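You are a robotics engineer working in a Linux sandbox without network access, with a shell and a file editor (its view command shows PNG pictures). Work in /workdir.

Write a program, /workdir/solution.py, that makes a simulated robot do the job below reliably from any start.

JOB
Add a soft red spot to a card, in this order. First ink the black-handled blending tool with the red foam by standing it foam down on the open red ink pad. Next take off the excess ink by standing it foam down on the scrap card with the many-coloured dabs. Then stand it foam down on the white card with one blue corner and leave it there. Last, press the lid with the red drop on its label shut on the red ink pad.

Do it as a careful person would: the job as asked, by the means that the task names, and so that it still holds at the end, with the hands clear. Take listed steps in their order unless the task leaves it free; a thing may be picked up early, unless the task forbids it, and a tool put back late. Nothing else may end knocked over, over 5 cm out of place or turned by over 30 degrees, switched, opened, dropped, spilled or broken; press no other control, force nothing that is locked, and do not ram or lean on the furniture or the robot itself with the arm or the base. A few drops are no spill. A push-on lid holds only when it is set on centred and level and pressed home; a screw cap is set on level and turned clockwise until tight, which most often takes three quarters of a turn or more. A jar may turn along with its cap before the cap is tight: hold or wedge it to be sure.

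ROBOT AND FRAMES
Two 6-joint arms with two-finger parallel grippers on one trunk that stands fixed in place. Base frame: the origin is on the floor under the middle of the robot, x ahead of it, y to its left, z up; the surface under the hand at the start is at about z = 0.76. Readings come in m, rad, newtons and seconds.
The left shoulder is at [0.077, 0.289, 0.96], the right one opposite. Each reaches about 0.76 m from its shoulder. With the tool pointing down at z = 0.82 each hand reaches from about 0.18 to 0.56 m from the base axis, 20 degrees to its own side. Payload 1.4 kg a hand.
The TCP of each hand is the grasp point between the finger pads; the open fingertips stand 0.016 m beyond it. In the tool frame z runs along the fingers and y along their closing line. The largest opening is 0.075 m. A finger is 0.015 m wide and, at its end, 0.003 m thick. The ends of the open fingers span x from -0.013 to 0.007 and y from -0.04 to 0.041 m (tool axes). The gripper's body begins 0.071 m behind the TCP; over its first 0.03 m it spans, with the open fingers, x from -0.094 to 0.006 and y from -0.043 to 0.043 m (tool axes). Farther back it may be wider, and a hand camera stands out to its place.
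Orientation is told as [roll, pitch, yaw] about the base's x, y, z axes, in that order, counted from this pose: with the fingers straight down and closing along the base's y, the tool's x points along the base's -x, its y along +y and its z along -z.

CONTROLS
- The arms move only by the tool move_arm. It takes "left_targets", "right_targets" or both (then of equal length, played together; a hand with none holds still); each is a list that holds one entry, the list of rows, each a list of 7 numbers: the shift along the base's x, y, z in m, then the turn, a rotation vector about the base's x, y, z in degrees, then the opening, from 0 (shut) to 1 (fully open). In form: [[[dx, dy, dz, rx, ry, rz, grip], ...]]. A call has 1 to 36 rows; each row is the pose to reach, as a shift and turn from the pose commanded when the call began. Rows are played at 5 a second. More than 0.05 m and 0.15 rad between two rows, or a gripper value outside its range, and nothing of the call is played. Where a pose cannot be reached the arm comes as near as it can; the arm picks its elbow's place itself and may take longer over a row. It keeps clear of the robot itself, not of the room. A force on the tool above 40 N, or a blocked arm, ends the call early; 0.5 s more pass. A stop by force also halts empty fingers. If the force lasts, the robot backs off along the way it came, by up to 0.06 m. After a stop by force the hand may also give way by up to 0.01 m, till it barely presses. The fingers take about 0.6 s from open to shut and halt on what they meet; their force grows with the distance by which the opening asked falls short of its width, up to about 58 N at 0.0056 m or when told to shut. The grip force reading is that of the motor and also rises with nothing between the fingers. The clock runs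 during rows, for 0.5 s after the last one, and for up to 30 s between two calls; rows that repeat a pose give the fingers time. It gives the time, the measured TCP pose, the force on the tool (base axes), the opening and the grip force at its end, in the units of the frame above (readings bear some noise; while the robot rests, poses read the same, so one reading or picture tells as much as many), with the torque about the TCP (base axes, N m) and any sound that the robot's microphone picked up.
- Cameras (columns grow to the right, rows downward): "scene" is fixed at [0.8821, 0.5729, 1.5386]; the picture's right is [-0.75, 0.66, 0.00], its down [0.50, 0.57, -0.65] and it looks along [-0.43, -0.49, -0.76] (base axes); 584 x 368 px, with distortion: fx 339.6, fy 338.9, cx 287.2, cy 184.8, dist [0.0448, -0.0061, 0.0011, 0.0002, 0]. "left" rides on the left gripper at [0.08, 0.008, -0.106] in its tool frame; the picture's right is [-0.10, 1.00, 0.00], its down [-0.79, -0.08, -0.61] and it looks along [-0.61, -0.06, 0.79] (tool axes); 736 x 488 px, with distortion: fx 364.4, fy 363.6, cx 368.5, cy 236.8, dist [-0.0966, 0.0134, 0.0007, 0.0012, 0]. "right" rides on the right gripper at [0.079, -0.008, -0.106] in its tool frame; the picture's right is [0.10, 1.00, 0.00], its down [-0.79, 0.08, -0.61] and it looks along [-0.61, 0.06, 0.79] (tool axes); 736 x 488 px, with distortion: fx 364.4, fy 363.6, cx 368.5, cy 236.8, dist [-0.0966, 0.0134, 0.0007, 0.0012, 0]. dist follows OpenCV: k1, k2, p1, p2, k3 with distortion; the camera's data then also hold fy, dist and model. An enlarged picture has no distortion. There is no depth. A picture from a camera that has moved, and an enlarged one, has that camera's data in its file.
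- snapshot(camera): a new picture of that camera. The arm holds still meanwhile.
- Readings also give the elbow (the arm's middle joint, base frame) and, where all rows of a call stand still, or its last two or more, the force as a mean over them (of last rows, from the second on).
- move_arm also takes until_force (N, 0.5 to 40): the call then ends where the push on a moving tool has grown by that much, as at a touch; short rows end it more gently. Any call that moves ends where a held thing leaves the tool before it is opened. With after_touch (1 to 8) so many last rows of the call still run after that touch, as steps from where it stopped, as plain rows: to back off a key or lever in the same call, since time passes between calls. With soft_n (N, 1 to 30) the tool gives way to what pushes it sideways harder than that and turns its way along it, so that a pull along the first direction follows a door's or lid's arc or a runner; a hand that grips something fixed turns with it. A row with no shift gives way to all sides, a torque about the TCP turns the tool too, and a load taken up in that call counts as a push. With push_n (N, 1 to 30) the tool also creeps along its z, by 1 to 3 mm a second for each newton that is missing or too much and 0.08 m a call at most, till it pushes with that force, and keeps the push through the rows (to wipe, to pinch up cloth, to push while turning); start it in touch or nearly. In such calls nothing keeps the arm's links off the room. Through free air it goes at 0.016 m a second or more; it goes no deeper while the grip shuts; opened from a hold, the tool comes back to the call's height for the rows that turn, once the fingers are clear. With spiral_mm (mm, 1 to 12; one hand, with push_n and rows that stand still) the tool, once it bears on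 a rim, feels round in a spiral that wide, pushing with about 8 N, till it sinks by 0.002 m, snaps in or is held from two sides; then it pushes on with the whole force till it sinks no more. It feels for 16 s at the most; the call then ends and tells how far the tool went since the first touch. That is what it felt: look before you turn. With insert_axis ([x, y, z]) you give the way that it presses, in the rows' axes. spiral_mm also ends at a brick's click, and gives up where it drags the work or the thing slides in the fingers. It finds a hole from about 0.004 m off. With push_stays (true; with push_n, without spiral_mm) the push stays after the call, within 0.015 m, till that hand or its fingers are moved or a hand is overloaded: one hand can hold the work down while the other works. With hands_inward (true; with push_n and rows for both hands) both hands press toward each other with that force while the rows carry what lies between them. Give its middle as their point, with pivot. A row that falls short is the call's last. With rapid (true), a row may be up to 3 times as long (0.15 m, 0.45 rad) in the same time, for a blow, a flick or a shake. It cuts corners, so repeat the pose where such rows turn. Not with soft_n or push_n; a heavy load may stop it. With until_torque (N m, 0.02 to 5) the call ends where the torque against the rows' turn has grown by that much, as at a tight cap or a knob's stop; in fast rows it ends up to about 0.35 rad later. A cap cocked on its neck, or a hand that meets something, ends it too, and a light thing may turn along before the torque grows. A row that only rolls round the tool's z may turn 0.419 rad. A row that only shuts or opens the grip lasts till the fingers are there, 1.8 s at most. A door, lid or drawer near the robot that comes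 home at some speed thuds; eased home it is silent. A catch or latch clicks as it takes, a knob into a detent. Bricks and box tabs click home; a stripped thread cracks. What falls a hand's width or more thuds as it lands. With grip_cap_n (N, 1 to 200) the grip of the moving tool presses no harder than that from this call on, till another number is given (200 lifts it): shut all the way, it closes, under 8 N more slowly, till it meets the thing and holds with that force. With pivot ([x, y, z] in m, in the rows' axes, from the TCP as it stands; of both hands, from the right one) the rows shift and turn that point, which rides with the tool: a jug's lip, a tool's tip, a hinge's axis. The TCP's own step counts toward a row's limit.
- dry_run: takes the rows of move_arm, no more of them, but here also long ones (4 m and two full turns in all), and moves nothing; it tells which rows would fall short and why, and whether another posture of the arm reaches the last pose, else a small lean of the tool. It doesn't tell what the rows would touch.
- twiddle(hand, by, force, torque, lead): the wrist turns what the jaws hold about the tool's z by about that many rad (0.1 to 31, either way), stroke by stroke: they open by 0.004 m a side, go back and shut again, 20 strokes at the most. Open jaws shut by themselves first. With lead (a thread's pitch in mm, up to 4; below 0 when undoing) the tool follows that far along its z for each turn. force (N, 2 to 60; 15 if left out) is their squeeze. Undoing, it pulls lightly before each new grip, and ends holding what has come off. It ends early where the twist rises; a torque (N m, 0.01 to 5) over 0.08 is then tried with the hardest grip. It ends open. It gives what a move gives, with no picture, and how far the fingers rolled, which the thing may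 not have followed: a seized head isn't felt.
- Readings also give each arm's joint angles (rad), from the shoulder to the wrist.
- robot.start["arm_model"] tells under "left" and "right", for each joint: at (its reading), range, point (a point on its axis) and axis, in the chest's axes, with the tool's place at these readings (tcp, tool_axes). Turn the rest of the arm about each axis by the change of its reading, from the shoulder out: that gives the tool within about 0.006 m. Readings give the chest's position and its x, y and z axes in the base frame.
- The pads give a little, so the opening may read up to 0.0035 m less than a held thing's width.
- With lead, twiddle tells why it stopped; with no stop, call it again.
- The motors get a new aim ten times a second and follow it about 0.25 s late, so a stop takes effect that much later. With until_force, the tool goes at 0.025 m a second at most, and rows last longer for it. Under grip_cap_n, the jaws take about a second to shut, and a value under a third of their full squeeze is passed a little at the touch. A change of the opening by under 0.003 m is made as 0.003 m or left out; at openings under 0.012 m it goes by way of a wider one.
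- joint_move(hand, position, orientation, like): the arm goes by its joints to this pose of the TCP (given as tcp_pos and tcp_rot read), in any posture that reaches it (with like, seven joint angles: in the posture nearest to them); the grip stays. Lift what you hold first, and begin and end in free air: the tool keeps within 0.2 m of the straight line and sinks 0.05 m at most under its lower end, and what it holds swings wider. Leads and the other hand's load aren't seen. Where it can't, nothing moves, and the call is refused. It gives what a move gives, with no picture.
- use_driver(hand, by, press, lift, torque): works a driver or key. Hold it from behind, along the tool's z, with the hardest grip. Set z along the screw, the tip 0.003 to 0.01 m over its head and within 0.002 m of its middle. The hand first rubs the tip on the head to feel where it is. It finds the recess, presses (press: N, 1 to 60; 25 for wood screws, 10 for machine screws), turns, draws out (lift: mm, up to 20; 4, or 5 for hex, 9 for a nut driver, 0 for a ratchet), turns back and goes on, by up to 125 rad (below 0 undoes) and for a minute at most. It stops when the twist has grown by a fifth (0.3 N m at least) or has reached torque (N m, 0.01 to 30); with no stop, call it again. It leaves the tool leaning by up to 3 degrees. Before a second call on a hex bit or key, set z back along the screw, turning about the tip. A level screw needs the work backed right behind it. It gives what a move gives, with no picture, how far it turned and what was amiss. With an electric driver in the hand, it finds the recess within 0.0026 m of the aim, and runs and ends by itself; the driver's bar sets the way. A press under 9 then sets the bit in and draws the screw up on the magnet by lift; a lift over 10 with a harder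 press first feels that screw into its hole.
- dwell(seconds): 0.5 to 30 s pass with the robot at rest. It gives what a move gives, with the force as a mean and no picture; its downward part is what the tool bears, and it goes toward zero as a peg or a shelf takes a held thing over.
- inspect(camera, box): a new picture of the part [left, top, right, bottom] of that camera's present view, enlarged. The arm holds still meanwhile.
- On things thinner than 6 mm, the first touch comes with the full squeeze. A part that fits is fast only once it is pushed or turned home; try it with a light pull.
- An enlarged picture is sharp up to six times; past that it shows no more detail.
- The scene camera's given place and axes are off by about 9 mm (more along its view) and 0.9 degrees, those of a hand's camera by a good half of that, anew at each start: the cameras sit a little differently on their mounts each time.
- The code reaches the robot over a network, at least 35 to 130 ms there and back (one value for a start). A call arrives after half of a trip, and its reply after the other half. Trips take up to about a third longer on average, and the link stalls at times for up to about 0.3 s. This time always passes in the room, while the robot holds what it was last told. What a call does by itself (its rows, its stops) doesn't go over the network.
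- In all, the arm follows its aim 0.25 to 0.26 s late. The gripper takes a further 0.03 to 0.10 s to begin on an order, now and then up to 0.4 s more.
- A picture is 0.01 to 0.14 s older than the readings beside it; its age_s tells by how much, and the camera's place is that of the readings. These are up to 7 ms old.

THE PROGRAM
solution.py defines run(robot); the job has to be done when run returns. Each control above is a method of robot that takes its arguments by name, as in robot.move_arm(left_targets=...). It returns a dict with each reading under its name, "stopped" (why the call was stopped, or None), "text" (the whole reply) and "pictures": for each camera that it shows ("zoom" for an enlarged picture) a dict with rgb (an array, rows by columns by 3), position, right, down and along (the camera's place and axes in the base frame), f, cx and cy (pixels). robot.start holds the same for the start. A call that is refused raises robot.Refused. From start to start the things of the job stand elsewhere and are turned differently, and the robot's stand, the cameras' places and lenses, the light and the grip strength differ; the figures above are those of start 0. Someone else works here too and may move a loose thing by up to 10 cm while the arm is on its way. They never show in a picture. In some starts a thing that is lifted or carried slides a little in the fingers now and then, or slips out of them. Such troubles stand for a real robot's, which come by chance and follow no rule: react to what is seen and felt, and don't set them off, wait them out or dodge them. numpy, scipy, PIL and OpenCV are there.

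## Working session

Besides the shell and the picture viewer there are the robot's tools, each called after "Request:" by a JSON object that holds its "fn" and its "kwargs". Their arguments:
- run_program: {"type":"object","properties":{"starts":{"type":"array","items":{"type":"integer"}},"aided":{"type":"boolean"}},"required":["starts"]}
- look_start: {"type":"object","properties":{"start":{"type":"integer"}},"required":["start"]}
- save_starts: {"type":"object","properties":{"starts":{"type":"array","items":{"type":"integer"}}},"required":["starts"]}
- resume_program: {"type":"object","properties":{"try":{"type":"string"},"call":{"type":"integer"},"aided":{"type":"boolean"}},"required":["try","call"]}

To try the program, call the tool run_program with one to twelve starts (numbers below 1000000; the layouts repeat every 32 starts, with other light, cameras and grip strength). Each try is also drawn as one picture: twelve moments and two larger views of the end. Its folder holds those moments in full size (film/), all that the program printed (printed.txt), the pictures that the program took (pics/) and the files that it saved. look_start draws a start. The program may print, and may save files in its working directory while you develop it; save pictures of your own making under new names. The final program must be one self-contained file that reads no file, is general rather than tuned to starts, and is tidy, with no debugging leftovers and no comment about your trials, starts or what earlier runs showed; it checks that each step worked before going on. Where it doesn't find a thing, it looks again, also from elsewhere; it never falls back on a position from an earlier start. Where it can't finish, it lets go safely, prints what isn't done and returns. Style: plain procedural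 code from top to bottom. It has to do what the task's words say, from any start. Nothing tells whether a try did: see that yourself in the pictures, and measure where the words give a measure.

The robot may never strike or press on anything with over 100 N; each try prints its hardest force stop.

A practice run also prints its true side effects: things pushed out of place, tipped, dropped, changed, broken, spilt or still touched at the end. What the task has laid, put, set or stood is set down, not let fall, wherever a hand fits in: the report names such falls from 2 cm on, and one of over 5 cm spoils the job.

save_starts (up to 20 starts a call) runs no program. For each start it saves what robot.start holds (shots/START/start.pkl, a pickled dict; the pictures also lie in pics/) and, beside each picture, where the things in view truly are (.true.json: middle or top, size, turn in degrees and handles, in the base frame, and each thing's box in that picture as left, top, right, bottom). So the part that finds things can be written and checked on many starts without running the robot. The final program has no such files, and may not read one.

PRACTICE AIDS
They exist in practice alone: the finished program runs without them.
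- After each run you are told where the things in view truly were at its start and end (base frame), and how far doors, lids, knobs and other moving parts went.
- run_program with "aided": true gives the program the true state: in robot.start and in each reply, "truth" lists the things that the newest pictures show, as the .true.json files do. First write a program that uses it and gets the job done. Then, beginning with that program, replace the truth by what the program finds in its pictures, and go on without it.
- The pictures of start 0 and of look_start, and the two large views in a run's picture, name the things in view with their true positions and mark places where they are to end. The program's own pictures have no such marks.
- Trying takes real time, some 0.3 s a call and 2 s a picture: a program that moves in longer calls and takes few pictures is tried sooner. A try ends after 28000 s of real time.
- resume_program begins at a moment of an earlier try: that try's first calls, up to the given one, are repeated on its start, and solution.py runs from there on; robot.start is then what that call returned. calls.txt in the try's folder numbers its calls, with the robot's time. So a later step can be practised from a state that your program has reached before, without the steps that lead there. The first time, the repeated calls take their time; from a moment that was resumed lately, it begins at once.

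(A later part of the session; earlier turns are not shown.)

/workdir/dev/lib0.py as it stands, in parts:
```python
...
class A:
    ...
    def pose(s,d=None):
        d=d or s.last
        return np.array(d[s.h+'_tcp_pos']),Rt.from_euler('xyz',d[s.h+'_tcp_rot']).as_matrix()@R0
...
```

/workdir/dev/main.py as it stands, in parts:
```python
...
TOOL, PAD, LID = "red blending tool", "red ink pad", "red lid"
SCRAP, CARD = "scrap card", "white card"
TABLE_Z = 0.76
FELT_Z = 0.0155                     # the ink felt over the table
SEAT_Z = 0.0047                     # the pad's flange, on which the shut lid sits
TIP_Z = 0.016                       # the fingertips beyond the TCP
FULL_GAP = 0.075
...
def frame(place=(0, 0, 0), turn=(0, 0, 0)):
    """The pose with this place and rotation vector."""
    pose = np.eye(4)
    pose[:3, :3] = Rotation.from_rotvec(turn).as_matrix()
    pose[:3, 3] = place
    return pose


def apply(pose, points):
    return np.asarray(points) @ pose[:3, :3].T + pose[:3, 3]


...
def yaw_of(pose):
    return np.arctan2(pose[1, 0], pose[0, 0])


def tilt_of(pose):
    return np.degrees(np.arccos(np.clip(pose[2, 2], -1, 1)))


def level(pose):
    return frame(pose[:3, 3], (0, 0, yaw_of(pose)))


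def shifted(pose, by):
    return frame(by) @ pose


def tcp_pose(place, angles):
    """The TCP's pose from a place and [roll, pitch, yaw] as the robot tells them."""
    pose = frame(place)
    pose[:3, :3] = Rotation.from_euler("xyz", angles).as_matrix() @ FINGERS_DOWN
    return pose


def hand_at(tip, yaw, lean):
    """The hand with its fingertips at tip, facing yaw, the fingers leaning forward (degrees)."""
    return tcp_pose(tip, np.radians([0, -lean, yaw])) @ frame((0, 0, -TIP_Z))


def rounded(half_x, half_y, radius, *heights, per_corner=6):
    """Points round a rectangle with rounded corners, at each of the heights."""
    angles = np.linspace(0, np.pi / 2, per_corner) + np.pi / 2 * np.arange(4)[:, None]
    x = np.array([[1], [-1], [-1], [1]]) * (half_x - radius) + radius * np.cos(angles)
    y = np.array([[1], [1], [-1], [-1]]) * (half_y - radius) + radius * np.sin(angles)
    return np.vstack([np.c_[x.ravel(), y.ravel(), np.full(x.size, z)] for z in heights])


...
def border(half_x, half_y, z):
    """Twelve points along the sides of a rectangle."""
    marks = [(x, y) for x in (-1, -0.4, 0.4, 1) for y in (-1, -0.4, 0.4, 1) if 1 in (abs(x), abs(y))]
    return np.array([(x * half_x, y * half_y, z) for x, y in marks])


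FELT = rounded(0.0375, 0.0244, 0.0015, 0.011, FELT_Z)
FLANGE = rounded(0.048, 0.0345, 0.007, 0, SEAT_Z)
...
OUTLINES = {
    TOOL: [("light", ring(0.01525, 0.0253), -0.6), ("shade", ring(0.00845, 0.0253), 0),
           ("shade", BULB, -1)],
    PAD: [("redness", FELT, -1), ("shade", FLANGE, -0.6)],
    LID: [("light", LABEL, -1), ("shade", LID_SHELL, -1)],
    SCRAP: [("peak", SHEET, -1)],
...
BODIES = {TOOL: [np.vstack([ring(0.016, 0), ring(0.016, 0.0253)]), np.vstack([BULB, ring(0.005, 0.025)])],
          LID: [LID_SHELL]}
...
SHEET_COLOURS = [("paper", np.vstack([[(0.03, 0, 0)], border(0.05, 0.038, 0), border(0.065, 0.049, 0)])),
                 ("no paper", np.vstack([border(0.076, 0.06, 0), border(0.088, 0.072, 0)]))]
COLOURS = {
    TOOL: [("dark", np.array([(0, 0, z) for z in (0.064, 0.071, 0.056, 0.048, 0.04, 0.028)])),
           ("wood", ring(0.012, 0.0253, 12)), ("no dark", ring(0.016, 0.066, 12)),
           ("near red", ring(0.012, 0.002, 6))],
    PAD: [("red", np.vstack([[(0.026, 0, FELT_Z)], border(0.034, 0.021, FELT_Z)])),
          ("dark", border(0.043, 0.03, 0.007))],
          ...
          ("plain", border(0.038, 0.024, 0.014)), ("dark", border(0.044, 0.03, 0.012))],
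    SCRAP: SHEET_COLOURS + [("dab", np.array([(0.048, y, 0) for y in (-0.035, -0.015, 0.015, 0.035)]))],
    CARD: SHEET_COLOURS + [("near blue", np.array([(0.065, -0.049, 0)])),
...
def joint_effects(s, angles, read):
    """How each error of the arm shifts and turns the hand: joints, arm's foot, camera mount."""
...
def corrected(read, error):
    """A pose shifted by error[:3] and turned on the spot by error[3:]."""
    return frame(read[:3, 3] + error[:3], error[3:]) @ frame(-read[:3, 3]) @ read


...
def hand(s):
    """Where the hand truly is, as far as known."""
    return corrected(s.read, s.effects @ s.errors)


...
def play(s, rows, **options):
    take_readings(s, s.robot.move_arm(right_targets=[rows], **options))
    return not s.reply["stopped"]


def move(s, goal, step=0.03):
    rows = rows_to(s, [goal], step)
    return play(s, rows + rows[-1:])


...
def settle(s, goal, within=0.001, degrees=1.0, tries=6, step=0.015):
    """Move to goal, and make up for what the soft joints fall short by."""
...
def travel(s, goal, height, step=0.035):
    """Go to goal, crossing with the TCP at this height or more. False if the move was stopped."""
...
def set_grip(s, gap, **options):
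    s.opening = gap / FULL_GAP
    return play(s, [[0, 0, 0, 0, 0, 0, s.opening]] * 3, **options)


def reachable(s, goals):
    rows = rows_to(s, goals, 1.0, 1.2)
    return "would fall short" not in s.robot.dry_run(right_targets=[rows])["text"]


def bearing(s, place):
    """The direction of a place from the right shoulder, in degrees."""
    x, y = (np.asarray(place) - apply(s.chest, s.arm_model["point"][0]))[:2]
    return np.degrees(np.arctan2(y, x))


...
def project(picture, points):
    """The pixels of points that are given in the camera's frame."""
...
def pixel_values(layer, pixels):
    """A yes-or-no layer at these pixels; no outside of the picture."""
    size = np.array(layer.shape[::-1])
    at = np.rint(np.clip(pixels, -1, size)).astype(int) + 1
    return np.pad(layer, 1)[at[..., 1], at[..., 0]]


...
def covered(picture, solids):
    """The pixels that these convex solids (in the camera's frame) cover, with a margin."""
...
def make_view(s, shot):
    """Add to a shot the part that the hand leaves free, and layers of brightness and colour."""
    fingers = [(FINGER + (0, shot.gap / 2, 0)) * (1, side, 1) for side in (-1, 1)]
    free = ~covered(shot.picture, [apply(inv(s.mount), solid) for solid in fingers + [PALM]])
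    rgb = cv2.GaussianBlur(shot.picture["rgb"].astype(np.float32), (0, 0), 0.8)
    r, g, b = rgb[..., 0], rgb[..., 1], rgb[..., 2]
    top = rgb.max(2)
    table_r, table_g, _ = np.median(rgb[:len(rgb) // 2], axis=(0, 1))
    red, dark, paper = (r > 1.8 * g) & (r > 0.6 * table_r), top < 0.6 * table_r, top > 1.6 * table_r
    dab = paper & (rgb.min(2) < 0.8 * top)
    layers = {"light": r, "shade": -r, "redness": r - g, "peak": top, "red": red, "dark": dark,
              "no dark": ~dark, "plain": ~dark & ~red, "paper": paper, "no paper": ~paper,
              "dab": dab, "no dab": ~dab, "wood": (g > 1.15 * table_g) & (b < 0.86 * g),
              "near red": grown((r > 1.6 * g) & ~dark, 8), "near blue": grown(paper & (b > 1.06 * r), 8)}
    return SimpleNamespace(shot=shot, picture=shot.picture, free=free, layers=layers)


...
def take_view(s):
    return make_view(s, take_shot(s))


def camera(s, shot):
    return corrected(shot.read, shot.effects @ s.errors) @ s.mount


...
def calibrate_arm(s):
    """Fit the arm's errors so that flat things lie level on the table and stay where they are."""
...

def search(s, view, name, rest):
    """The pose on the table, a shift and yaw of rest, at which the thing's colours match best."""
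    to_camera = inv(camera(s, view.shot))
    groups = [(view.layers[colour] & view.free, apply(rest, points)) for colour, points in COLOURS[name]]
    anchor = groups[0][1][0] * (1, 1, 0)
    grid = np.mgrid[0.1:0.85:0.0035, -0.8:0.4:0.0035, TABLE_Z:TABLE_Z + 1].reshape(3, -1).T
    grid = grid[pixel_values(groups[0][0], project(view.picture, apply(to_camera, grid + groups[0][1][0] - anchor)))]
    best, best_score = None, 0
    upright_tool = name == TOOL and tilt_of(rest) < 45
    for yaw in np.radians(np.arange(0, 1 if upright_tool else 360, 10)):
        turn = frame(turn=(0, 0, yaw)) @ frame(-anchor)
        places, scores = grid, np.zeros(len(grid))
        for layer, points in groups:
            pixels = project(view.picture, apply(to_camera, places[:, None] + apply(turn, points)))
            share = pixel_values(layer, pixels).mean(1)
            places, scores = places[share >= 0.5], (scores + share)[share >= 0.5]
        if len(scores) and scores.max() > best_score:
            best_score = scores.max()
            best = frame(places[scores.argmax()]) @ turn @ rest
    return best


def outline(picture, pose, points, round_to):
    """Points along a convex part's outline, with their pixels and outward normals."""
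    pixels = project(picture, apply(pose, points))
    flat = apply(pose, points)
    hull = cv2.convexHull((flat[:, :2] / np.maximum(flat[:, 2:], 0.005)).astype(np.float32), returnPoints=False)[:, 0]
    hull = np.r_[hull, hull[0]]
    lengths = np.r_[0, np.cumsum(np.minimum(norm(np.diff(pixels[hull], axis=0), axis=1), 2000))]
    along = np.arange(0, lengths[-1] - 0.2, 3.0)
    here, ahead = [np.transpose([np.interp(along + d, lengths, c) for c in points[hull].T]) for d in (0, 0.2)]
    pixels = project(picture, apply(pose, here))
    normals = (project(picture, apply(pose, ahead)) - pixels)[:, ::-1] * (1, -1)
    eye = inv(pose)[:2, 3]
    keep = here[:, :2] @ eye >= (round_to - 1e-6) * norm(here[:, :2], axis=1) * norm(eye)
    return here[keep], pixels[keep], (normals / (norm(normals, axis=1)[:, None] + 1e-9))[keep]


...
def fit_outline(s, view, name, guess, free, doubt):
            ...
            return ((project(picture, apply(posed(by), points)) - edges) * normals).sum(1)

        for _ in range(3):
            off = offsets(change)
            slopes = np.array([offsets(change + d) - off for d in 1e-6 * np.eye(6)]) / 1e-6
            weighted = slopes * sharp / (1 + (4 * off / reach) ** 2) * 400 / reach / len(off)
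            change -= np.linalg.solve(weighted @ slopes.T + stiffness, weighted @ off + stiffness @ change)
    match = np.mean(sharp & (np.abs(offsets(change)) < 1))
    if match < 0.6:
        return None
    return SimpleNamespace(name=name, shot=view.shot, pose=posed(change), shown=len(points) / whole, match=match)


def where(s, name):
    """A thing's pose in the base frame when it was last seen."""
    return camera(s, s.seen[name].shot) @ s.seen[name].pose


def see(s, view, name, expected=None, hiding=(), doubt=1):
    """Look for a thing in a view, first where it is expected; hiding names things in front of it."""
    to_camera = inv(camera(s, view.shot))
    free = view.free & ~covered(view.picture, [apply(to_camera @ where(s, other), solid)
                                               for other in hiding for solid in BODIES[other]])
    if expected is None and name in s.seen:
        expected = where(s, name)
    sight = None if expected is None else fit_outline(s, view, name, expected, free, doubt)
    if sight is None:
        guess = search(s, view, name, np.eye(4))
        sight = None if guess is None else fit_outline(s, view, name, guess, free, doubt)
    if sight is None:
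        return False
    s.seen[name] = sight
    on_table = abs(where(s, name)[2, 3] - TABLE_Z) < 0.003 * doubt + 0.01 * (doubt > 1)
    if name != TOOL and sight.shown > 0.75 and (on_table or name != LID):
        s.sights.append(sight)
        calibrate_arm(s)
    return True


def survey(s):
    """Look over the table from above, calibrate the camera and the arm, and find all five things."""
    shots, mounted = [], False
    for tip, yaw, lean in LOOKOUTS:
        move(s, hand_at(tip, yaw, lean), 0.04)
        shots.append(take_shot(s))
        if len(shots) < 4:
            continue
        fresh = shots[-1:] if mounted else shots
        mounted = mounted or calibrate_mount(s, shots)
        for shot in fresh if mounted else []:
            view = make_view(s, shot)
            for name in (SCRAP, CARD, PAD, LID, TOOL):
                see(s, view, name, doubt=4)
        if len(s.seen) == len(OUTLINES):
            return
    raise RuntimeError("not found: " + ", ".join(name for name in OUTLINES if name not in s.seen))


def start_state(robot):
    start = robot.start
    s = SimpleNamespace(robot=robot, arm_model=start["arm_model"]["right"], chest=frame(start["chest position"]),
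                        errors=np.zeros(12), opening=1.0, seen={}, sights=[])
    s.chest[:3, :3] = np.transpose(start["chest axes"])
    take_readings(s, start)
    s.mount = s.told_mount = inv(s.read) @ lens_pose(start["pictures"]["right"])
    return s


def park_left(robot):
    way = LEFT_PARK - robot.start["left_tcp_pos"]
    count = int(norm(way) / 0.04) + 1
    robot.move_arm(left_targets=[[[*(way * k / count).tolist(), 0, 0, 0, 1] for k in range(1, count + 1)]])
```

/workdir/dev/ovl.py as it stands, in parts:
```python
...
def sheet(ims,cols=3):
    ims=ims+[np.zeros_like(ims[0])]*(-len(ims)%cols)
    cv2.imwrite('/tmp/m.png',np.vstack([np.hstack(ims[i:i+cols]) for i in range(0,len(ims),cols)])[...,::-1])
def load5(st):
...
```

View /tmp/m.png

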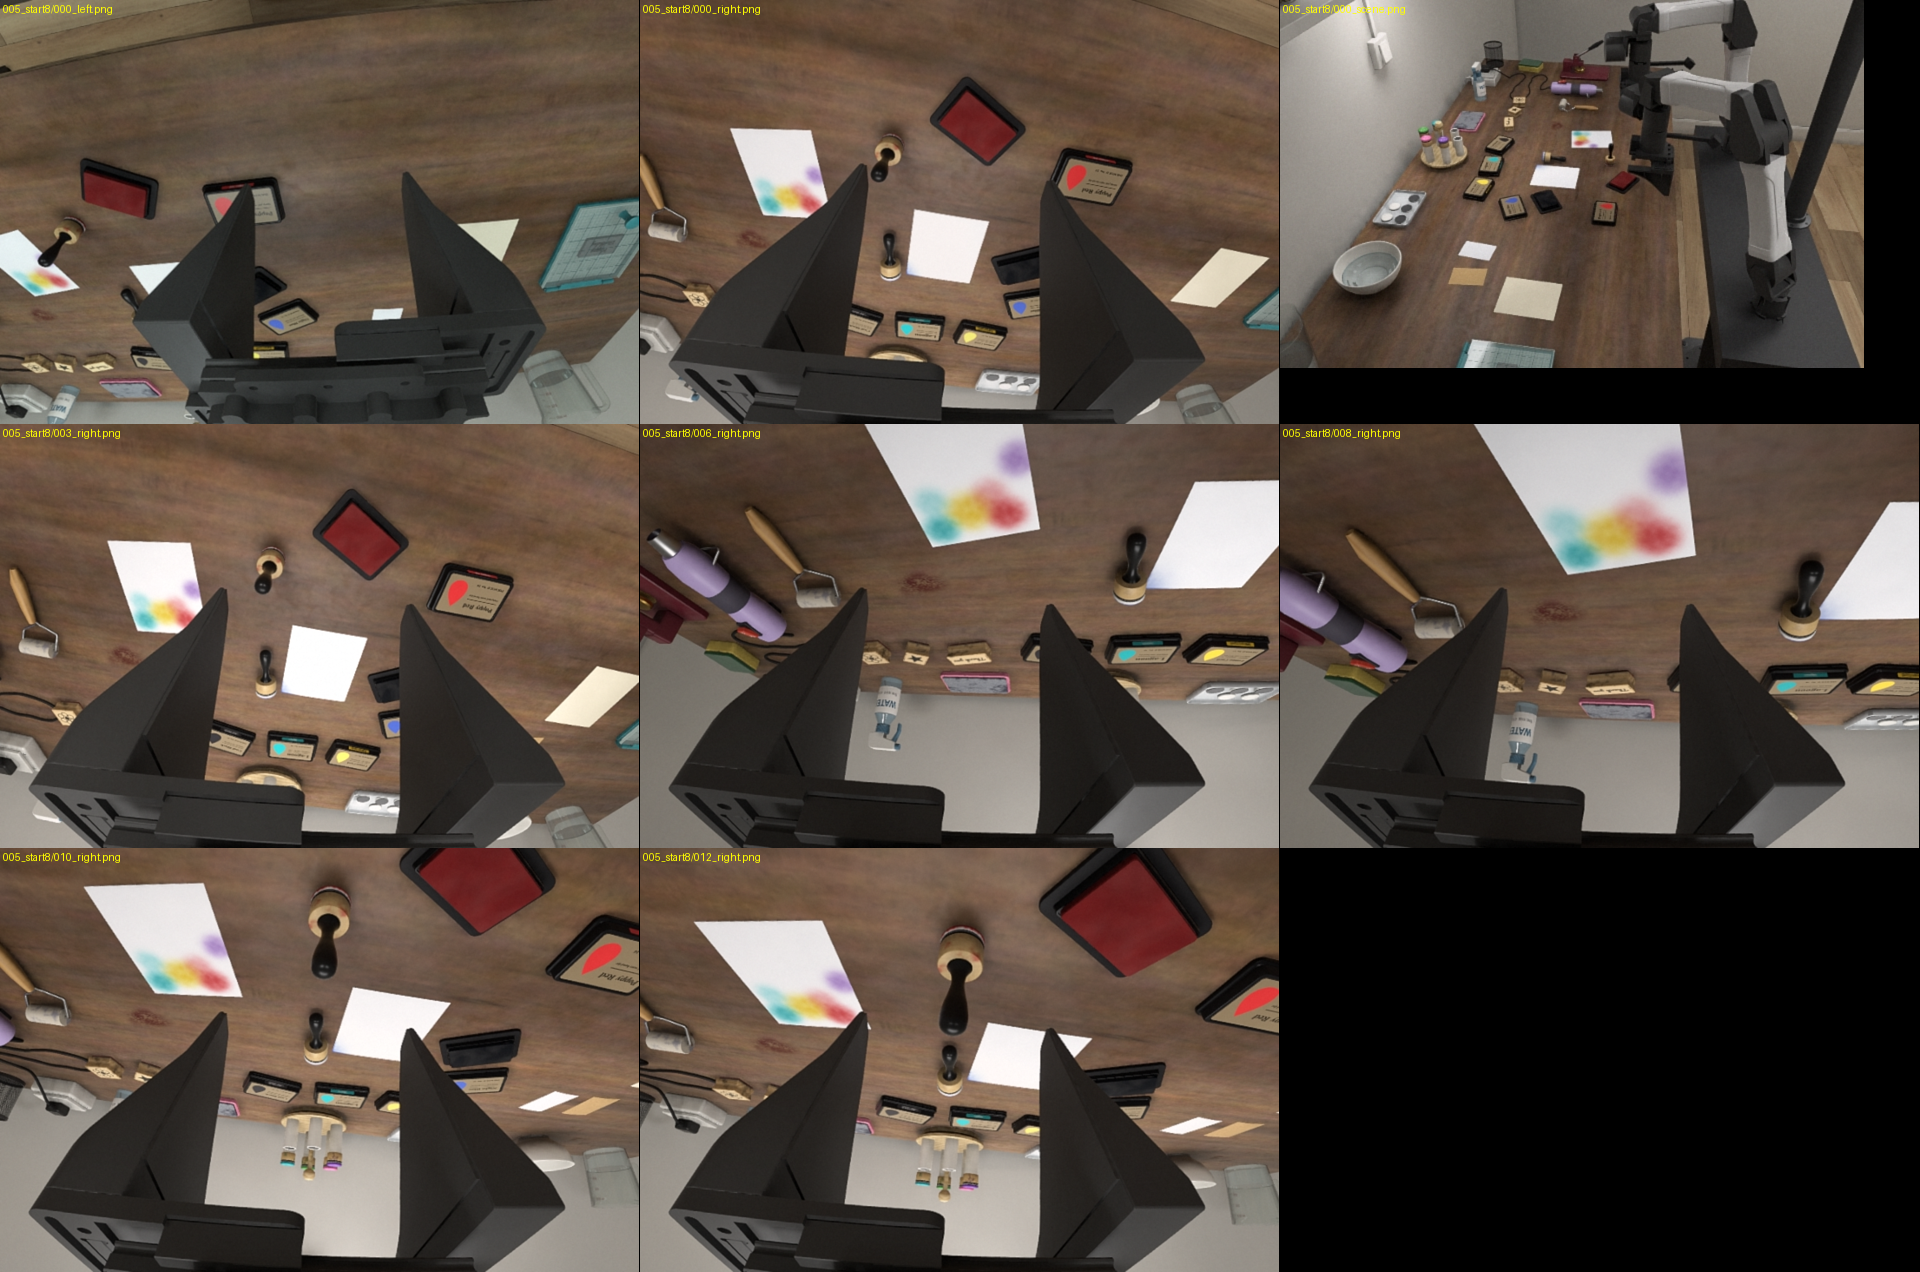

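```bash
cd /workdir && python3 - <<'E'
import re
p='dev/main.py'; t=open(p).read()
t=t.replace("FELT = rounded(0.0375, 0.0244, 0.0015, 0.011, FELT_Z)","FELT = rounded(0.0375, 0.0244, 0.0015, FELT_Z)")
t=t.replace("dab = paper & (rgb.min(2) < 0.8 * top)","dab = paper & (rgb.min(2) < 0.68 * top)")
t=t.replace('''    if match < 0.6:
        return None''','''    if match < 0.75 or len(points) < 0.3 * whole:
        return None''')
t=t.replace('''    if expected is None and name in s.seen:
        expected = where(s, name)
''','''    if expected is None and name in s.seen:
        expected = resting(where(s, name), TABLE_Z)
''')
t=t.replace('''def level(pose):
    return frame(pose[:3, 3], (0, 0, yaw_of(pose)))
''','''def resting(pose, height):
    """The level pose at this height over the same spot."""
    return frame((*pose[:2, 3], height), (0, 0, yaw_of(pose)))
''')
open(p,'w').write(t)
E
export OMP_NUM_THREADS=1; python3 dev/offl.py 8 1 | cut -c1-220
```

```text
start 8 True [-6.9  1.3 11.7]
survey |p c 0.73 1.00 e -1  0  1 z -3 t2.0 |e c 1.00 0.98 e -1 -0  1 z -0 t0.5 |ink 1.00 1.00 e  0  0 -1 z -1 t2.1 |lid 1.00 1.00 e  2  2 -5 z -4 t0.6 |                                     1.0s
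S      |                                     |                                     |                                     |                                     |                                     0.5s
S      |p c 0.51 0.75 e-29 -4 -3 z -1 t2.1 |                                     |                                     |                                     |                                     0.2s
T      |p c 1.00 1.00 e -0 -0  0 z  1 t1.0 |e c 0.84 0.99 e -0 -0  1 z  2 t0.6 |ink 0.60 0.99 e -0 -0 -0 z  2 t0.7 |lid 0.63 0.99 e  3  4 -4 z -2 t0.3 |ble 1.00 0.93 e -0 -0  0 z  2 t0.5 0.1s
T      |p c 0.86 1.00 e -1  0  0 z  1 t0.3 |e c 0.70 0.99 e -1 -0  1 z  1 t0.4 |ink 0.89 0.95 e  0  0 -0 z  0 t0.7 |lid 0.53 0.99 e  3  5 -4 z -4 t0.3 |ble 1.00 0.95 e -1 -1  1 z  1 t0.8 0.1s
T      |p c 0.71 1.00 e  0 -1 -0 z -1 t0.7 |e c 0.51 0.99 e -0 -0  2 z -2 t1.1 |ink 0.81 0.97 e -0 -0 -0 z -0 t0.5 |lid 0.49 0.99 e  1  4 -3 z -6 t0.8 |ble 1.00 0.92 e -1 -0  1 z  2 t1.2 0.1s
W      |                                     |e c 0.82 0.99 e  1  0 -0 z  1 t0.3 |                                     |                                     |                                     0.2s
W      |                                     |e c 0.59 0.99 e  0  0 -0 z  1 t0.8 |                                     |                                     |                                     0.2s
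P      |p c 0.40 0.99 e -4 -2  4 z -0 t0.5 |e c 0.76 1.00 e -4 -2  3 z  1 t0.4 |ink 0.86 0.98 e -2 -1  2 z -0 t1.2 |lid 1.00 0.98 e  1  2 -2 z -3 t0.4 |ble 1.00 0.94 e -4 -1  4 z  1 t0.9 0.1s
P      |p c 0.46 1.00 e  1 -1 -2 z -1 t0.3 |e c 0.58 1.00 e -1  1  1 z -1 t0.9 |ink 1.00 0.99 e -0 -1  1 z  0 t0.8 |lid 0.52 0.99 e  1  2 -1 z -4 t0.9 |ble 1.00 0.93 e -1  0  1 z  1 t0.9 0.1s
P      |                                     |e c 0.53 0.99 e -0  0  1 z -1 t0.8 |ink 1.00 0.92 e -1 -0  2 z  1 t0.5 |lid 0.87 0.91 e  1  2 -2 z -4 t0.8 |                                     0.2s
P      |p c 0.81 0.93 e -1  1  1 z -0 t0.5 |e c 0.84 0.99 e  0  0  0 z -0 t0.4 |ink 1.00 0.96 e  0 -0 -1 z  0 t1.4 |                                     |ble 1.00 0.94 e -0  1  1 z  1 t1.0 0.2s
P      |p c 0.67 1.00 e -0 -0  0 z -1 t0.7 |e c 0.83 1.00 e -1  0  1 z -2 t0.8 |ink 1.00 0.99 e -0 -0  0 z  0 t0.9 |lid 0.82 0.99 e  2  2 -3 z -5 t0.7 |ble 1.00 0.93 e -1  0  1 z  1 t1.0 0.1s
P      |                                     |e c 0.71 1.00 e  1  0 -0 z -1 t0.5 |ink 1.00 0.99 e -0 -0  0 z  1 t0.7 |lid 1.00 1.00 e  1  3 -3 z -6 t1.3 |ble 0.39 0.98 e  0  0 -2 z  1 t1.3 0.2s
P      |                                     |                                     |ink 1.00 0.96 e -1  0 -1 z  1 t0.8 |lid 0.33 0.97 e -1  1 -0 z -1 t0.7 |                                     0.2s
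L      |                                     |                                     |                                     |lid 1.00 0.80 e -0 -1  2 z -1 t1.5 |                                     0.2s
L      |                                     |e c 0.54 0.99 e -0  0  1 z -0 t0.4 |                                     |lid 1.00 0.87 e -0  0  0 z -1 t0.2 |                                     0.3s
survey |p c 0.70 1.00 e -0 -0  0 z -2 t0.7 |e c 1.00 0.99 e -1 -0  1 z -0 t0.7 |ink 1.00 1.00 e  0 -0 -1 z -0 t1.2 |lid 0.98 1.00 e  2  2 -5 z -4 t0.5 |ble 1.00 0.96 e -1 -0  1 z  0 t1.0 0.1s
[ 0.8 -0.3  1.7  0.7  0.5 -4.9] [9.1 1.6 7.2] [ 0.7 -0.3 -0.3]
start 1 True [ 4.9 -3.6 -1.2]
survey |p c 0.81 1.00 e -1 -0  1 z -0 t0.6 |e c 0.84 0.99 e -1 -0  2 z -0 t0.1 |ink 1.00 0.99 e -0 -0  1 z -1 t1.3 |lid 1.00 1.00 e  1  3 -4 z -5 t0.4 |                                     0.7s
S      |p c 0.65 1.00 e -1 -0  0 z  3 t0.4 |e c 0.88 0.97 e  1  0 -0 z -0 t0.1 |                                     |                                     |                                     0.1s
S      |p c 0.62 1.00 e -0 -0 -0 z  2 t0.2 |e c 0.58 0.93 e  2  1 -3 z -1 t0.1 |                                     |                                     |                                     0.1s
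T      |p c 1.00 1.00 e -1  0  1 z  1 t0.3 |e c 0.93 0.99 e -1 -0  1 z -0 t0.2 |ink 0.63 0.92 e  6  6 -7 z -8 t1.6 |lid 0.40 0.99 e  6  8 -7 z -9 t0.9 |ble 1.00 0.94 e -1 -0 -0 z -0 t0.7 0.1s
T      |p c 0.89 1.00 e  1 -1 -1 z  0 t0.2 |e c 0.82 0.99 e -0 -1  0 z -0 t0.3 |ink 0.78 0.84 e  3  1 -5 z -2 t1.1 |                                     |ble 1.00 0.93 e  1 -1 -2 z  1 t0.6 0.2s
T      |p c 0.79 1.00 e  1 -0 -1 z -0 t0.3 |e c 0.38 1.00 e  0  0  0 z -0 t0.3 |ink 0.90 0.77 e -0 -2 -2 z  1 t0.5 |                                     |ble 1.00 0.94 e  0 -1 -2 z  0 t0.9 0.2s
W      |                                     |e c 0.84 0.99 e  0  0 -0 z  1 t0.4 |                                     |                                     |                                     0.3s
W      |                                     |e c 0.64 0.99 e -0  0 -0 z  2 t0.6 |                                     |                                     |                                     0.2s
P      |p c 0.91 0.80 e244640 -1 z -0 t4.3 |e c 0.79 0.99 e -1  0  1 z  1 t0.6 |ink 0.92 0.95 e  1  1 -1 z -0 t1.1 |lid 0.97 0.98 e  3  4 -3 z -2 t0.4 |                                     0.3s
P      |                                     |e c 0.44 0.98 e -1  0  1 z -1 t1.0 |ink 1.00 0.96 e -0 -0 -1 z  0 t1.5 |lid 0.58 0.98 e  2  2 -3 z -3 t0.6 |ble 0.37 0.84 e  2 -1 -4 z -2 t0.8 0.1s
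P      |                                     |e c 0.76 1.00 e -1  1  2 z  0 t0.6 |ink 1.00 0.93 e -1 -0  1 z  1 t0.8 |lid 1.00 0.90 e  1  2 -2 z -3 t0.4 |ble 1.00 0.95 e -2  2  2 z  1 t0.9 0.3s
P      |                                     |e c 0.50 1.00 e -1  0  1 z -1 t0.9 |ink 1.00 0.99 e -0 -0 -1 z  1 t0.7 |lid 0.49 0.85 e  2  0 -4 z -2 t1.3 |ble 0.34 0.95 e -1  2  1 z -0 t0.8 0.2s
P      |                                     |e c 0.42 1.00 e -1  0  0 z -0 t0.7 |ink 1.00 0.99 e -1 -0  1 z  1 t1.3 |lid 0.71 0.98 e  1  2 -2 z -3 t0.1 |ble 0.70 0.90 e -1 -0  1 z  0 t0.8 0.1s
P      |                                     |e c 0.69 1.00 e -0  0  0 z  1 t0.4 |ink 1.00 0.85 e -0 -1  1 z  1 t0.4 |lid 1.00 1.00 e  1  2 -2 z -2 t0.2 |                                     0.2s
P      |                                     |                                     |ink 1.00 0.97 e -0 -0  0 z  1 t1.8 |lid 0.55 0.99 e  0  0 -1 z  0 t0.7 |                                     0.2s
L      |                                     |                                     |                                     |lid 1.00 0.87 e  0 -0  1 z  0 t1.6 |                                     0.2s
L      |                                     |e c 0.61 1.00 e -1  0  1 z -0 t0.4 |                                     |lid 1.00 0.89 e  1  1 -1 z -1 t0.2 |                                     0.3s
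survey |                                     |e c 0.78 0.99 e -1 -0  2 z -0 t0.6 |ink 1.00 0.99 e -1 -1  1 z  1 t0.7 |lid 1.00 1.00 e  1  2 -3 z -4 t0.4 |ble 1.00 0.93 e -0 -0 -0 z -1 t0.8 0.4s
[ 0.1  0.   1.2 -1.2 -3.2  0.5] [ 4.3 -7.   7.8] [ 0.6  0.  -0.1]
```

```bash
cd /workdir && df -h . | tail -1 && cat runs/005_start8/calls.txt | head -12 && python3 - <<'E'
import sys,pickle,json,glob; sys.path.insert(0,'dev')
from ovl import *
# rectified scrap cards from six starts
ims=[]
for st in (1,2,8,13,24,29):
    s,shots,R,O=load5(st); i=3
    P=inv(R[i]['T'])@O['scrap card with trial dabs']
    g=np.mgrid[-0.08:0.08:0.0005,-0.064:0.064:0.0005,0:1].transpose(1,2,3,0)[:,:,0]
    u=project(shots[i].picture,apply(P,g)).astype(np.float32)
    ims.append(cv2.remap(shots[i].picture['rgb'],u[...,0],u[...,1],cv2.INTER_LINEAR))
    print(st,np.degrees(yaw_of(O['scrap card with trial dabs'])))
sheet(ims,6)
E
```

```text
/dev/vda        252G  1.9G   80G   3% /
1 3.4 s move_arm
2 4.5 s move_arm
3 4.6 s snapshot
4 6.6 s move_arm
5 6.7 s snapshot
6 7.9 s move_arm
7 7.9 s snapshot
8 9.7 s move_arm
9 9.7 s snapshot
10 10.9 s move_arm
11 11.0 s snapshot
12 12.6 s move_arm
1 7.9540162111294785
2 -171.96796263139282
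8 -172.01341949210192
13 -172.04868069297245
24 -172.13375821318417
29 -172.12543331775666
```

View /tmp/m.png

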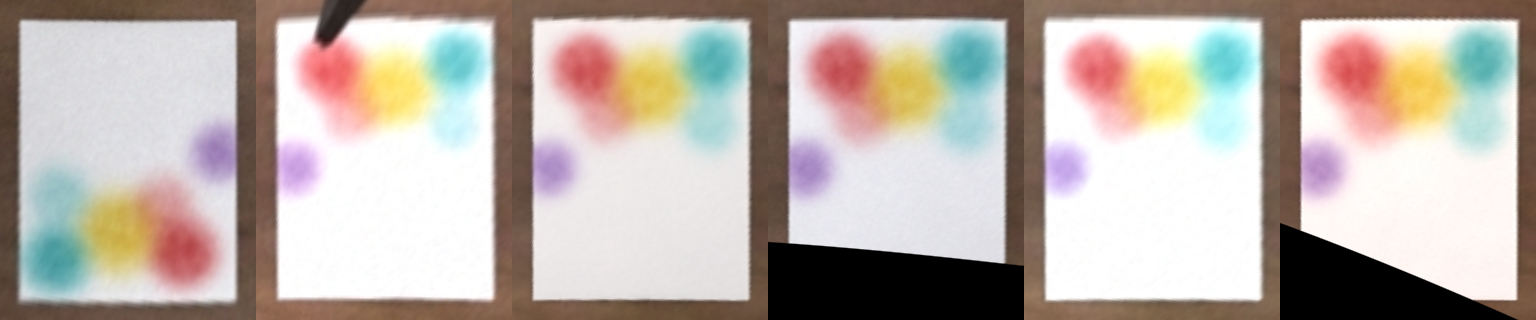

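```bash
cd /workdir && python3 - <<'E'
import sys,pickle,json,glob; sys.path.insert(0,'dev')
from ovl import *
s,shots,R,O=load5(1); v=make_view(s,shots[8]); im=shots[8].picture['rgb'].copy()
a=im.copy(); a[v.layers['dab']]=(0,255,0); b=im.copy(); b[v.layers['paper']]=(0,0,255); b[~v.free]//=3
sheet([im,a,b],3); print(np.median(im[:244],axis=(0,1)))
E
```

```text
[101.  78.  63.]
```

View /tmp/m.png

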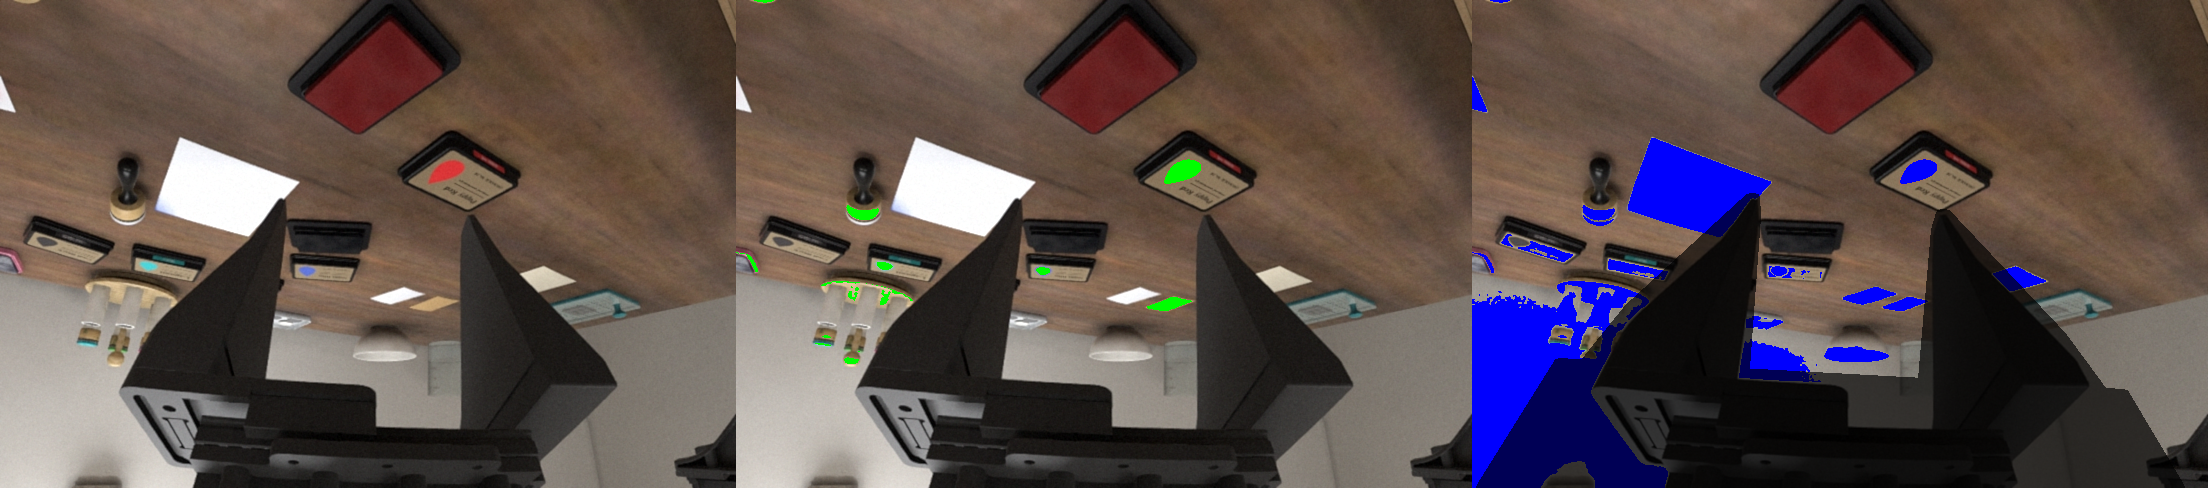

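```bash
cd /workdir && python3 - <<'E'
p='dev/main.py'; t=open(p).read()
t=t.replace('''    SCRAP: SHEET_COLOURS + [("dab", np.array([(0.048, y, 0) for y in (-0.035, -0.015, 0.015, 0.035)]))],''',
'''    SCRAP: SHEET_COLOURS + [("dab", np.array([(0.05, -0.036, 0), (0.035, 0, 0), (0.046, 0.028, 0), (0.04, 0.01, 0)])),
                            ("no dab", border(0.02, 0.038, 0) - (0.035, 0, 0))],''')
a=t.index("def search("); b=t.index("def outline(")
t=t[:a]+'''def search(s, view, name, rest, around):
    """The pose, a shift and yaw of rest, at which the thing's colours match best near a place."""
    to_camera = inv(camera(s, view.shot))
    groups = [(view.layers[colour] & view.free, apply(rest, points)) for colour, points in COLOURS[name]]
    anchor = groups[0][1][0] * (1, 1, 0)
    grid = np.mgrid[0.1:0.8:0.0035, -0.8:0.3:0.0035, 0:1].reshape(3, -1).T
    if around is not None:
        grid = grid[norm((grid - around)[:, :2], axis=1) < 0.16]
    spots = apply(to_camera, grid + groups[0][1][0] - anchor)
    grid = grid[pixel_values(groups[0][0], project(view.picture, spots)) & (norm(spots, axis=1) < 0.55)]
    best, best_score = None, 0
    upright_tool = name == TOOL and tilt_of(rest) < 45
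    for yaw in np.radians(np.arange(0, 1 if upright_tool else 360, 10)):
        turn = frame(turn=(0, 0, yaw)) @ frame(-anchor)
        places, scores = grid, np.zeros(len(grid))
        for layer, points in groups:
            pixels = project(view.picture, apply(to_camera, places[:, None] + apply(turn, points)))
            share = pixel_values(layer, pixels).mean(1)
            places, scores = places[share >= 0.5], (scores + share)[share >= 0.5]
        if len(scores) and scores.max() > best_score:
            best_score = scores.max()
            best = frame(places[scores.argmax()]) @ turn @ rest
    return best


'''+t[b:]
a=t.index("def see("); b=t.index("def survey(")
t=t[:a]+'''def free_of(s, view, names):
    """The part of a view that neither the hand nor these things cover."""
    to_camera = inv(camera(s, view.shot))
    poses = {name: inv(s.mount) @ s.grasp if name == s.held else to_camera @ where(s, name) for name in names}
    return view.free & ~covered(view.picture, [apply(poses[name], solid) for name in names for solid in BODIES[name]])


def see(s, view, name, doubt=1):
    """Look for a resting thing in a view: where it was last seen, then round about."""
    free = free_of(s, view, [other for other in BODIES if other != name and other in s.seen])
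    sight, around = None, None
    if name in s.seen:
        around = where(s, name)[:3, 3]
        sight = fit_outline(s, view, name, resting(where(s, name), s.rest[name]), free, doubt)
    if sight is None:
        guess = search(s, view, name, frame((0, 0, s.rest[name])), around)
        sight = None if guess is None else fit_outline(s, view, name, guess, free, doubt)
    if sight is None:
        return False
    s.seen[name] = sight
    if name != TOOL and s.rest[name] == TABLE_Z and sight.shown > 0.75:
        s.sights.append(sight)
        calibrate_arm(s)
    return True


def see_held(s, view):
    """Measure how the held thing sits in the hand."""
    sight = fit_outline(s, view, s.held, camera(s, view.shot) @ inv(s.mount) @ s.grasp, view.free, 2)
    if sight is not None:
        s.seen[s.held], s.grasp = sight, s.mount @ sight.pose
    return sight is not None


'''+t[b:]
t=t.replace("errors=np.zeros(12), opening=1.0, seen={}, sights=[])","errors=np.zeros(12), opening=1.0, seen={}, sights=[], held=None, grasp=None,\n                        rest=dict.fromkeys(OUTLINES, TABLE_Z))")
t+='''

# ---------------------------------------------------------------- the job

def place_of(s, name):
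    return where(s, name)[:3, 3]


def top_of(s, name):
    """The middle of the face on which the tool is to stand."""
    return np.array([*place_of(s, name)[:2], TABLE_Z + (FELT_Z if name == PAD else 0.0005)])


def tool_grip(s, foot, lean):
    """The hand round the wooden disc of a tool that stands at foot."""
    return hand_at(foot + (0, 0, 0.011), bearing(s, foot), lean)


def pick_tool(s, target):
    lean = next(lean for lean in (20, 25, 30, 15, 10, 35, 5, 0, 40) if reachable(s, [
        shifted(tool_grip(s, foot, lean), (0.01, 0, up)) for foot in (place_of(s, TOOL), top_of(s, target)) for up in (0, 0.05)]))
    print("lean", lean)
    set_grip(s, 0.052)
    for up in (0.09, 0.045, 0.0):
        grip = tool_grip(s, place_of(s, TOOL), lean)
        if up == 0.09:
            travel(s, shifted(grip, (0, 0, up)), TABLE_Z + 0.13)
        else:
            settle(s, shifted(grip, (0, 0, up)), 0.002, 1.5, 3)
        print("see", see(s, take_view(s), TOOL))
    set_grip(s, 0, grip_cap_n=25)
    s.held, s.grasp = TOOL, inv(hand(s)) @ where(s, TOOL)
    print("gap", s.gap, see_held(s, take_view(s)))


def holding_at(s, pose):
    return pose @ inv(s.grasp)


def tool_over(s, foot):
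    """The hand that holds the tool upright at foot, facing away from the shoulder."""
    grip = inv(s.grasp)
    yaw = np.radians(bearing(s, foot)) - np.arctan2(-grip[0, 1], grip[1, 1])
    return frame(foot, (0, 0, yaw)) @ grip


def stand_tool(s, target):
    carry = TABLE_Z + 0.035
    here = place_of(s, TOOL)
    move(s, tool_over(s, (*here[:2], carry)), 0.015)
    print("lifted", s.gap, see_held(s, take_view(s)))
    way = (top_of(s, target) - here)[:2]
    move(s, tool_over(s, (*(top_of(s, target)[:2] - 0.08 * way / norm(way)), carry)), 0.025)
    view = take_view(s)
    print("short", s.gap, see_held(s, view), see(s, view, target))
    move(s, tool_over(s, (*top_of(s, target)[:2], carry)), 0.025)
    settle(s, tool_over(s, top_of(s, target) + (0, 0, 0.012)), 0.003, 1.5, 3)
    view = take_view(s)
    print("over", s.gap, see_held(s, view), see(s, view, target))
    move(s, tool_over(s, top_of(s, target) - (0, 0, 0.003)), 0.005)
    see_held(s, take_view(s))
    set_grip(s, 0.052)
    s.held, s.rest[TOOL] = None, top_of(s, target)[2]
    s.robot.dwell(seconds=1)
    move(s, shifted(hand(s), (0, 0, 0.09)), 0.02)
    view = take_view(s)
    print("left", see(s, view, TOOL), see(s, view, target))


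def lid_grip(lid, yaw, lean):
    return hand_at((*lid[:2, 3], lid[2, 3] + 0.005), yaw, lean)


def nearest_yaw(s, pose):
    """The direction of a thing's long side that lies nearest to the arm's own."""
    ahead = bearing(s, pose[:3, 3])
    return ahead + (np.degrees(yaw_of(pose)) - ahead + 90) % 180 - 90


def shut_lid(s):
    set_grip(s, FULL_GAP)
    def grips(lean):
        return [lid_grip(where(s, name), nearest_yaw(s, where(s, name)), lean) for name in (LID, PAD)]
    lean = next(lean for lean in (0, 10, 20, 30, -10) if reachable(s, [shifted(g, (0.005, 0, up)) for g in grips(lean) for up in (0, 0.04)]))
    print("lid lean", lean)
    travel(s, shifted(grips(lean)[1], (0, 0, 0.05)), TABLE_Z + 0.14)
    print("pad", see(s, take_view(s), PAD))
    for up in (0.07, 0.025, 0.0):
        goal = shifted(grips(lean)[0], (0, 0, up))
        if up == 0.07:
            travel(s, goal, TABLE_Z + 0.10)
        else:
            settle(s, goal, 0.0015, 1, 4)
        print("see", see(s, take_view(s), LID))
    set_grip(s, 0, grip_cap_n=20)
    s.held, s.grasp = LID, inv(hand(s)) @ where(s, LID)
    print("gap", s.gap, see_held(s, take_view(s)))
    move(s, shifted(hand(s), (0, 0, 0.035)), 0.015)
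    print("lifted", s.gap, see_held(s, take_view(s)))
    def over(up, back=0):
        pad = where(s, PAD)
        yaw = np.radians(nearest_yaw(s, pad)) - yaw_of(inv(s.grasp) @ np.diag([-1, 1, -1, 1]))
        yaw = yaw_of(pad) + np.pi * np.round((yaw - yaw_of(pad)) / np.pi)
        return frame(pad[:3, 3] + (0, 0, up), (0, 0, yaw)) @ inv(s.grasp) 
    for up in (0.035, 0.022, 0.018, 0.011):
        if up == 0.035:
            move(s, over(up), 0.025)
        settle(s, over(up), 0.001, 0.7, 4)
        view = take_view(s)
        print("over", up, s.gap, see_held(s, view), see(s, view, PAD))
    move(s, over(SEAT_Z - 0.003), 0.003)
    take_view(s)
    play(s, [[0, 0, 0, 0, 0, 0, 0]] * 10, push_n=10)
    take_view(s)
    set_grip(s, FULL_GAP)
    s.held, s.rest[LID] = None, TABLE_Z + SEAT_Z
    move(s, shifted(hand(s), (0, 0, 0.04)), 0.02)
    print("set", see(s, take_view(s), LID))
    set_grip(s, 0.02)
    settle(s, hand_at((*place_of(s, LID)[:2], TABLE_Z + 0.026), nearest_yaw(s, where(s, LID)), lean), 0.002, 2, 3)
    for n in (5, 15, 28):
        play(s, [[0, 0, 0, 0, 0, 0, s.opening]] * 12, push_n=n)
        take_view(s)
    move(s, shifted(hand(s), (0, 0, 0.05)), 0.02)
    set_grip(s, FULL_GAP)
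    print("pressed", see(s, take_view(s), LID))


def run(robot):
    s = start_state(robot)
    park_left(robot)
    survey(s)
    for target in (PAD, SCRAP, CARD):
        pick_tool(s, target)
        stand_tool(s, target)
    shut_lid(s)
'''
open(p,'w').write(t)
E
cat > dev/debug.py <<'E'


# ================================================================ development logging
import pickle as _pickle, sys as _sys, traceback as _tb
_TN = {TOOL: 'blending tool for red ink', PAD: 'red ink pad', LID: 'red ink pad lid',
       SCRAP: 'scrap card with trial dabs', CARD: 'white card with a blue corner'}
_LOG, _TXT, _S, _N, _TR = [], [], [None], [0], {}
np.set_printoptions(precision=1, suppress=True, linewidth=200)
_print = print


def _say(*a):
    _TXT.append('%3d ' % _N[0] + ' '.join(str(x) for x in a))


def print(*a):
    _say('>>', *a)
    if _LOUD: _print(*a)


class _Robot:
    def __init__(self, r):
        self.r, self.start, self.Refused = r, r.start, r.Refused

    def __getattr__(self, name):
        def call(**kw):
            d = getattr(self.r, name)(**kw)
            _N[0] += 1
            keep = dict(d)
            keep['pictures'] = {k: {a: b for a, b in p.items() if a != 'rgb'} for k, p in d.get('pictures', {}).items()}
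            _LOG.append((_N[0], name, kw, keep))
            for t in d.get('truth') or []:
                _TR[t['name']] = t
            f, chain = _sys._getframe(1), []
            while f and f.f_code.co_name not in ('run', '_run') and len(chain) < 6:
                chain.append(f.f_code.co_name); f = f.f_back
            who = '/'.join(c for c in chain[::-1] if c not in ('play', 'take_shot') and c[0] not in '<_')
            if 'right_tcp_pos' in d and _S[0] is not None:
                s = _S[0]; read = tcp_pose(d['right_tcp_pos'], d['right_tcp_rot'])
                h = corrected(read, joint_effects(s, d['right_joint angles'], read) @ s.errors)
                rows = (kw.get('right_targets') or [[[0] * 7]])[0]
                _say('%-28s t%.0f' % (who, d['time_s']), 'tip', (apply(h, (0, 0, TIP_Z)) - (0, 0, TABLE_Z)) * 1000, 'd', np.array(rows[-1][:3]) * 1000,
                     'F', np.round(d['right_ft_force']), 'gap %.1f %.0fN' % (d['right_finger_gap'] * 1000, d['right_grip_force']),
                     {k: v for k, v in kw.items() if 'targets' not in k} or '', d['stopped'] or '',
                     *['%s=%s' % (k, v) for k, v in d.items() if 'sound' in k or 'short' in k or 'heard' in k])
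            elif name != 'dry_run':
                _say(who, name)
            return d
        return call


_fit = fit_outline
def fit_outline(s, view, name, guess, free, doubt):
    sight = _fit(s, view, name, guess, free, doubt)
    _LOG.append((_N[0], 'fit', name, dict(guess=inv(camera(s, view.shot)) @ guess, pose=sight and sight.pose, gap=view.shot.gap, doubt=doubt,
                                          mount=s.mount, camera=camera(s, view.shot), grasp=s.grasp, held=s.held)))
    if sight is None:
        _say('     no fit', name, (guess[:3, 3] - (0, 0, TABLE_Z)) * 1000)
    else:
        P = camera(s, view.shot) @ sight.pose; t = _TR.get(_TN[name])
        _say('     %-17s' % name, (P[:3, 3] - (0, 0, TABLE_Z)) * 1000, 'yaw %.1f tilt %.1f shown %.2f match %.2f' % (np.degrees(yaw_of(P)), tilt_of(P), sight.shown, sight.match),
             'inhand %s' % ((s.mount @ sight.pose)[:3, 3] * 1000) if s.held == name else '',
             '| true %s %s' % (np.round((np.array(t['centre']) - (0, 0, TABLE_Z)) * 1000), t.get('turn_deg', t.get('yaw_deg', ''))) if t else '')
    return sight


_start_state = start_state
def start_state(robot):
    _S[0] = _start_state(robot)
    return _S[0]


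_LOUD = False
_run = run
def run(robot):
    try:
        _run(_Robot(robot))
    except BaseException:
        _say(_tb.format_exc()); _print(_tb.format_exc()[-400:])
    finally:
        open('log.txt', 'w').write('\n'.join(_TXT) + '\n')
        _pickle.dump(({k: v for k, v in robot.start.items() if k != 'pictures'}, _LOG), open('log.pkl', 'wb'))
E
cat > dev/mk.sh <<'E'
#!/bin/sh
cd /workdir; cat dev/main.py dev/debug.py > solution.py; python3 -c "import solution"
E
chmod +x dev/mk.sh; dev/mk.sh; python3 -c "
import json;d=json.load(open('shots/0/pics/000_right.true.json'));print([t for t in (d if isinstance(d,list) else d['things']) if 'red ink pad' in t['name']])"
```

```text
[{'name': 'red ink pad', 'centre': [0.318, -0.173, 0.768], 'size': [0.096, 0.069, 0.016], 'yaw': -20.0, 'tilt': 0, 'foot_top_z': [0.76, 0.775], 'box': [410, -39, 550, 112]}, {'name': 'red ink pad lid', 'centre': [0.42, -0.01, 0.767], 'size': [0.096, 0.069, 0.014], 'yaw': -90.0, 'tilt': 0, 'foot_top_z': [0.76, 0.774], 'box': [546, 138, 661, 213]}]
```

```bash
cd /workdir && sed -i "s/t.get('turn_deg', t.get('yaw_deg', ''))/'y%s t%s' % (t.get('yaw'), t.get('tilt'))/" dev/debug.py && dev/mk.sh
```

```text
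(no output)
```

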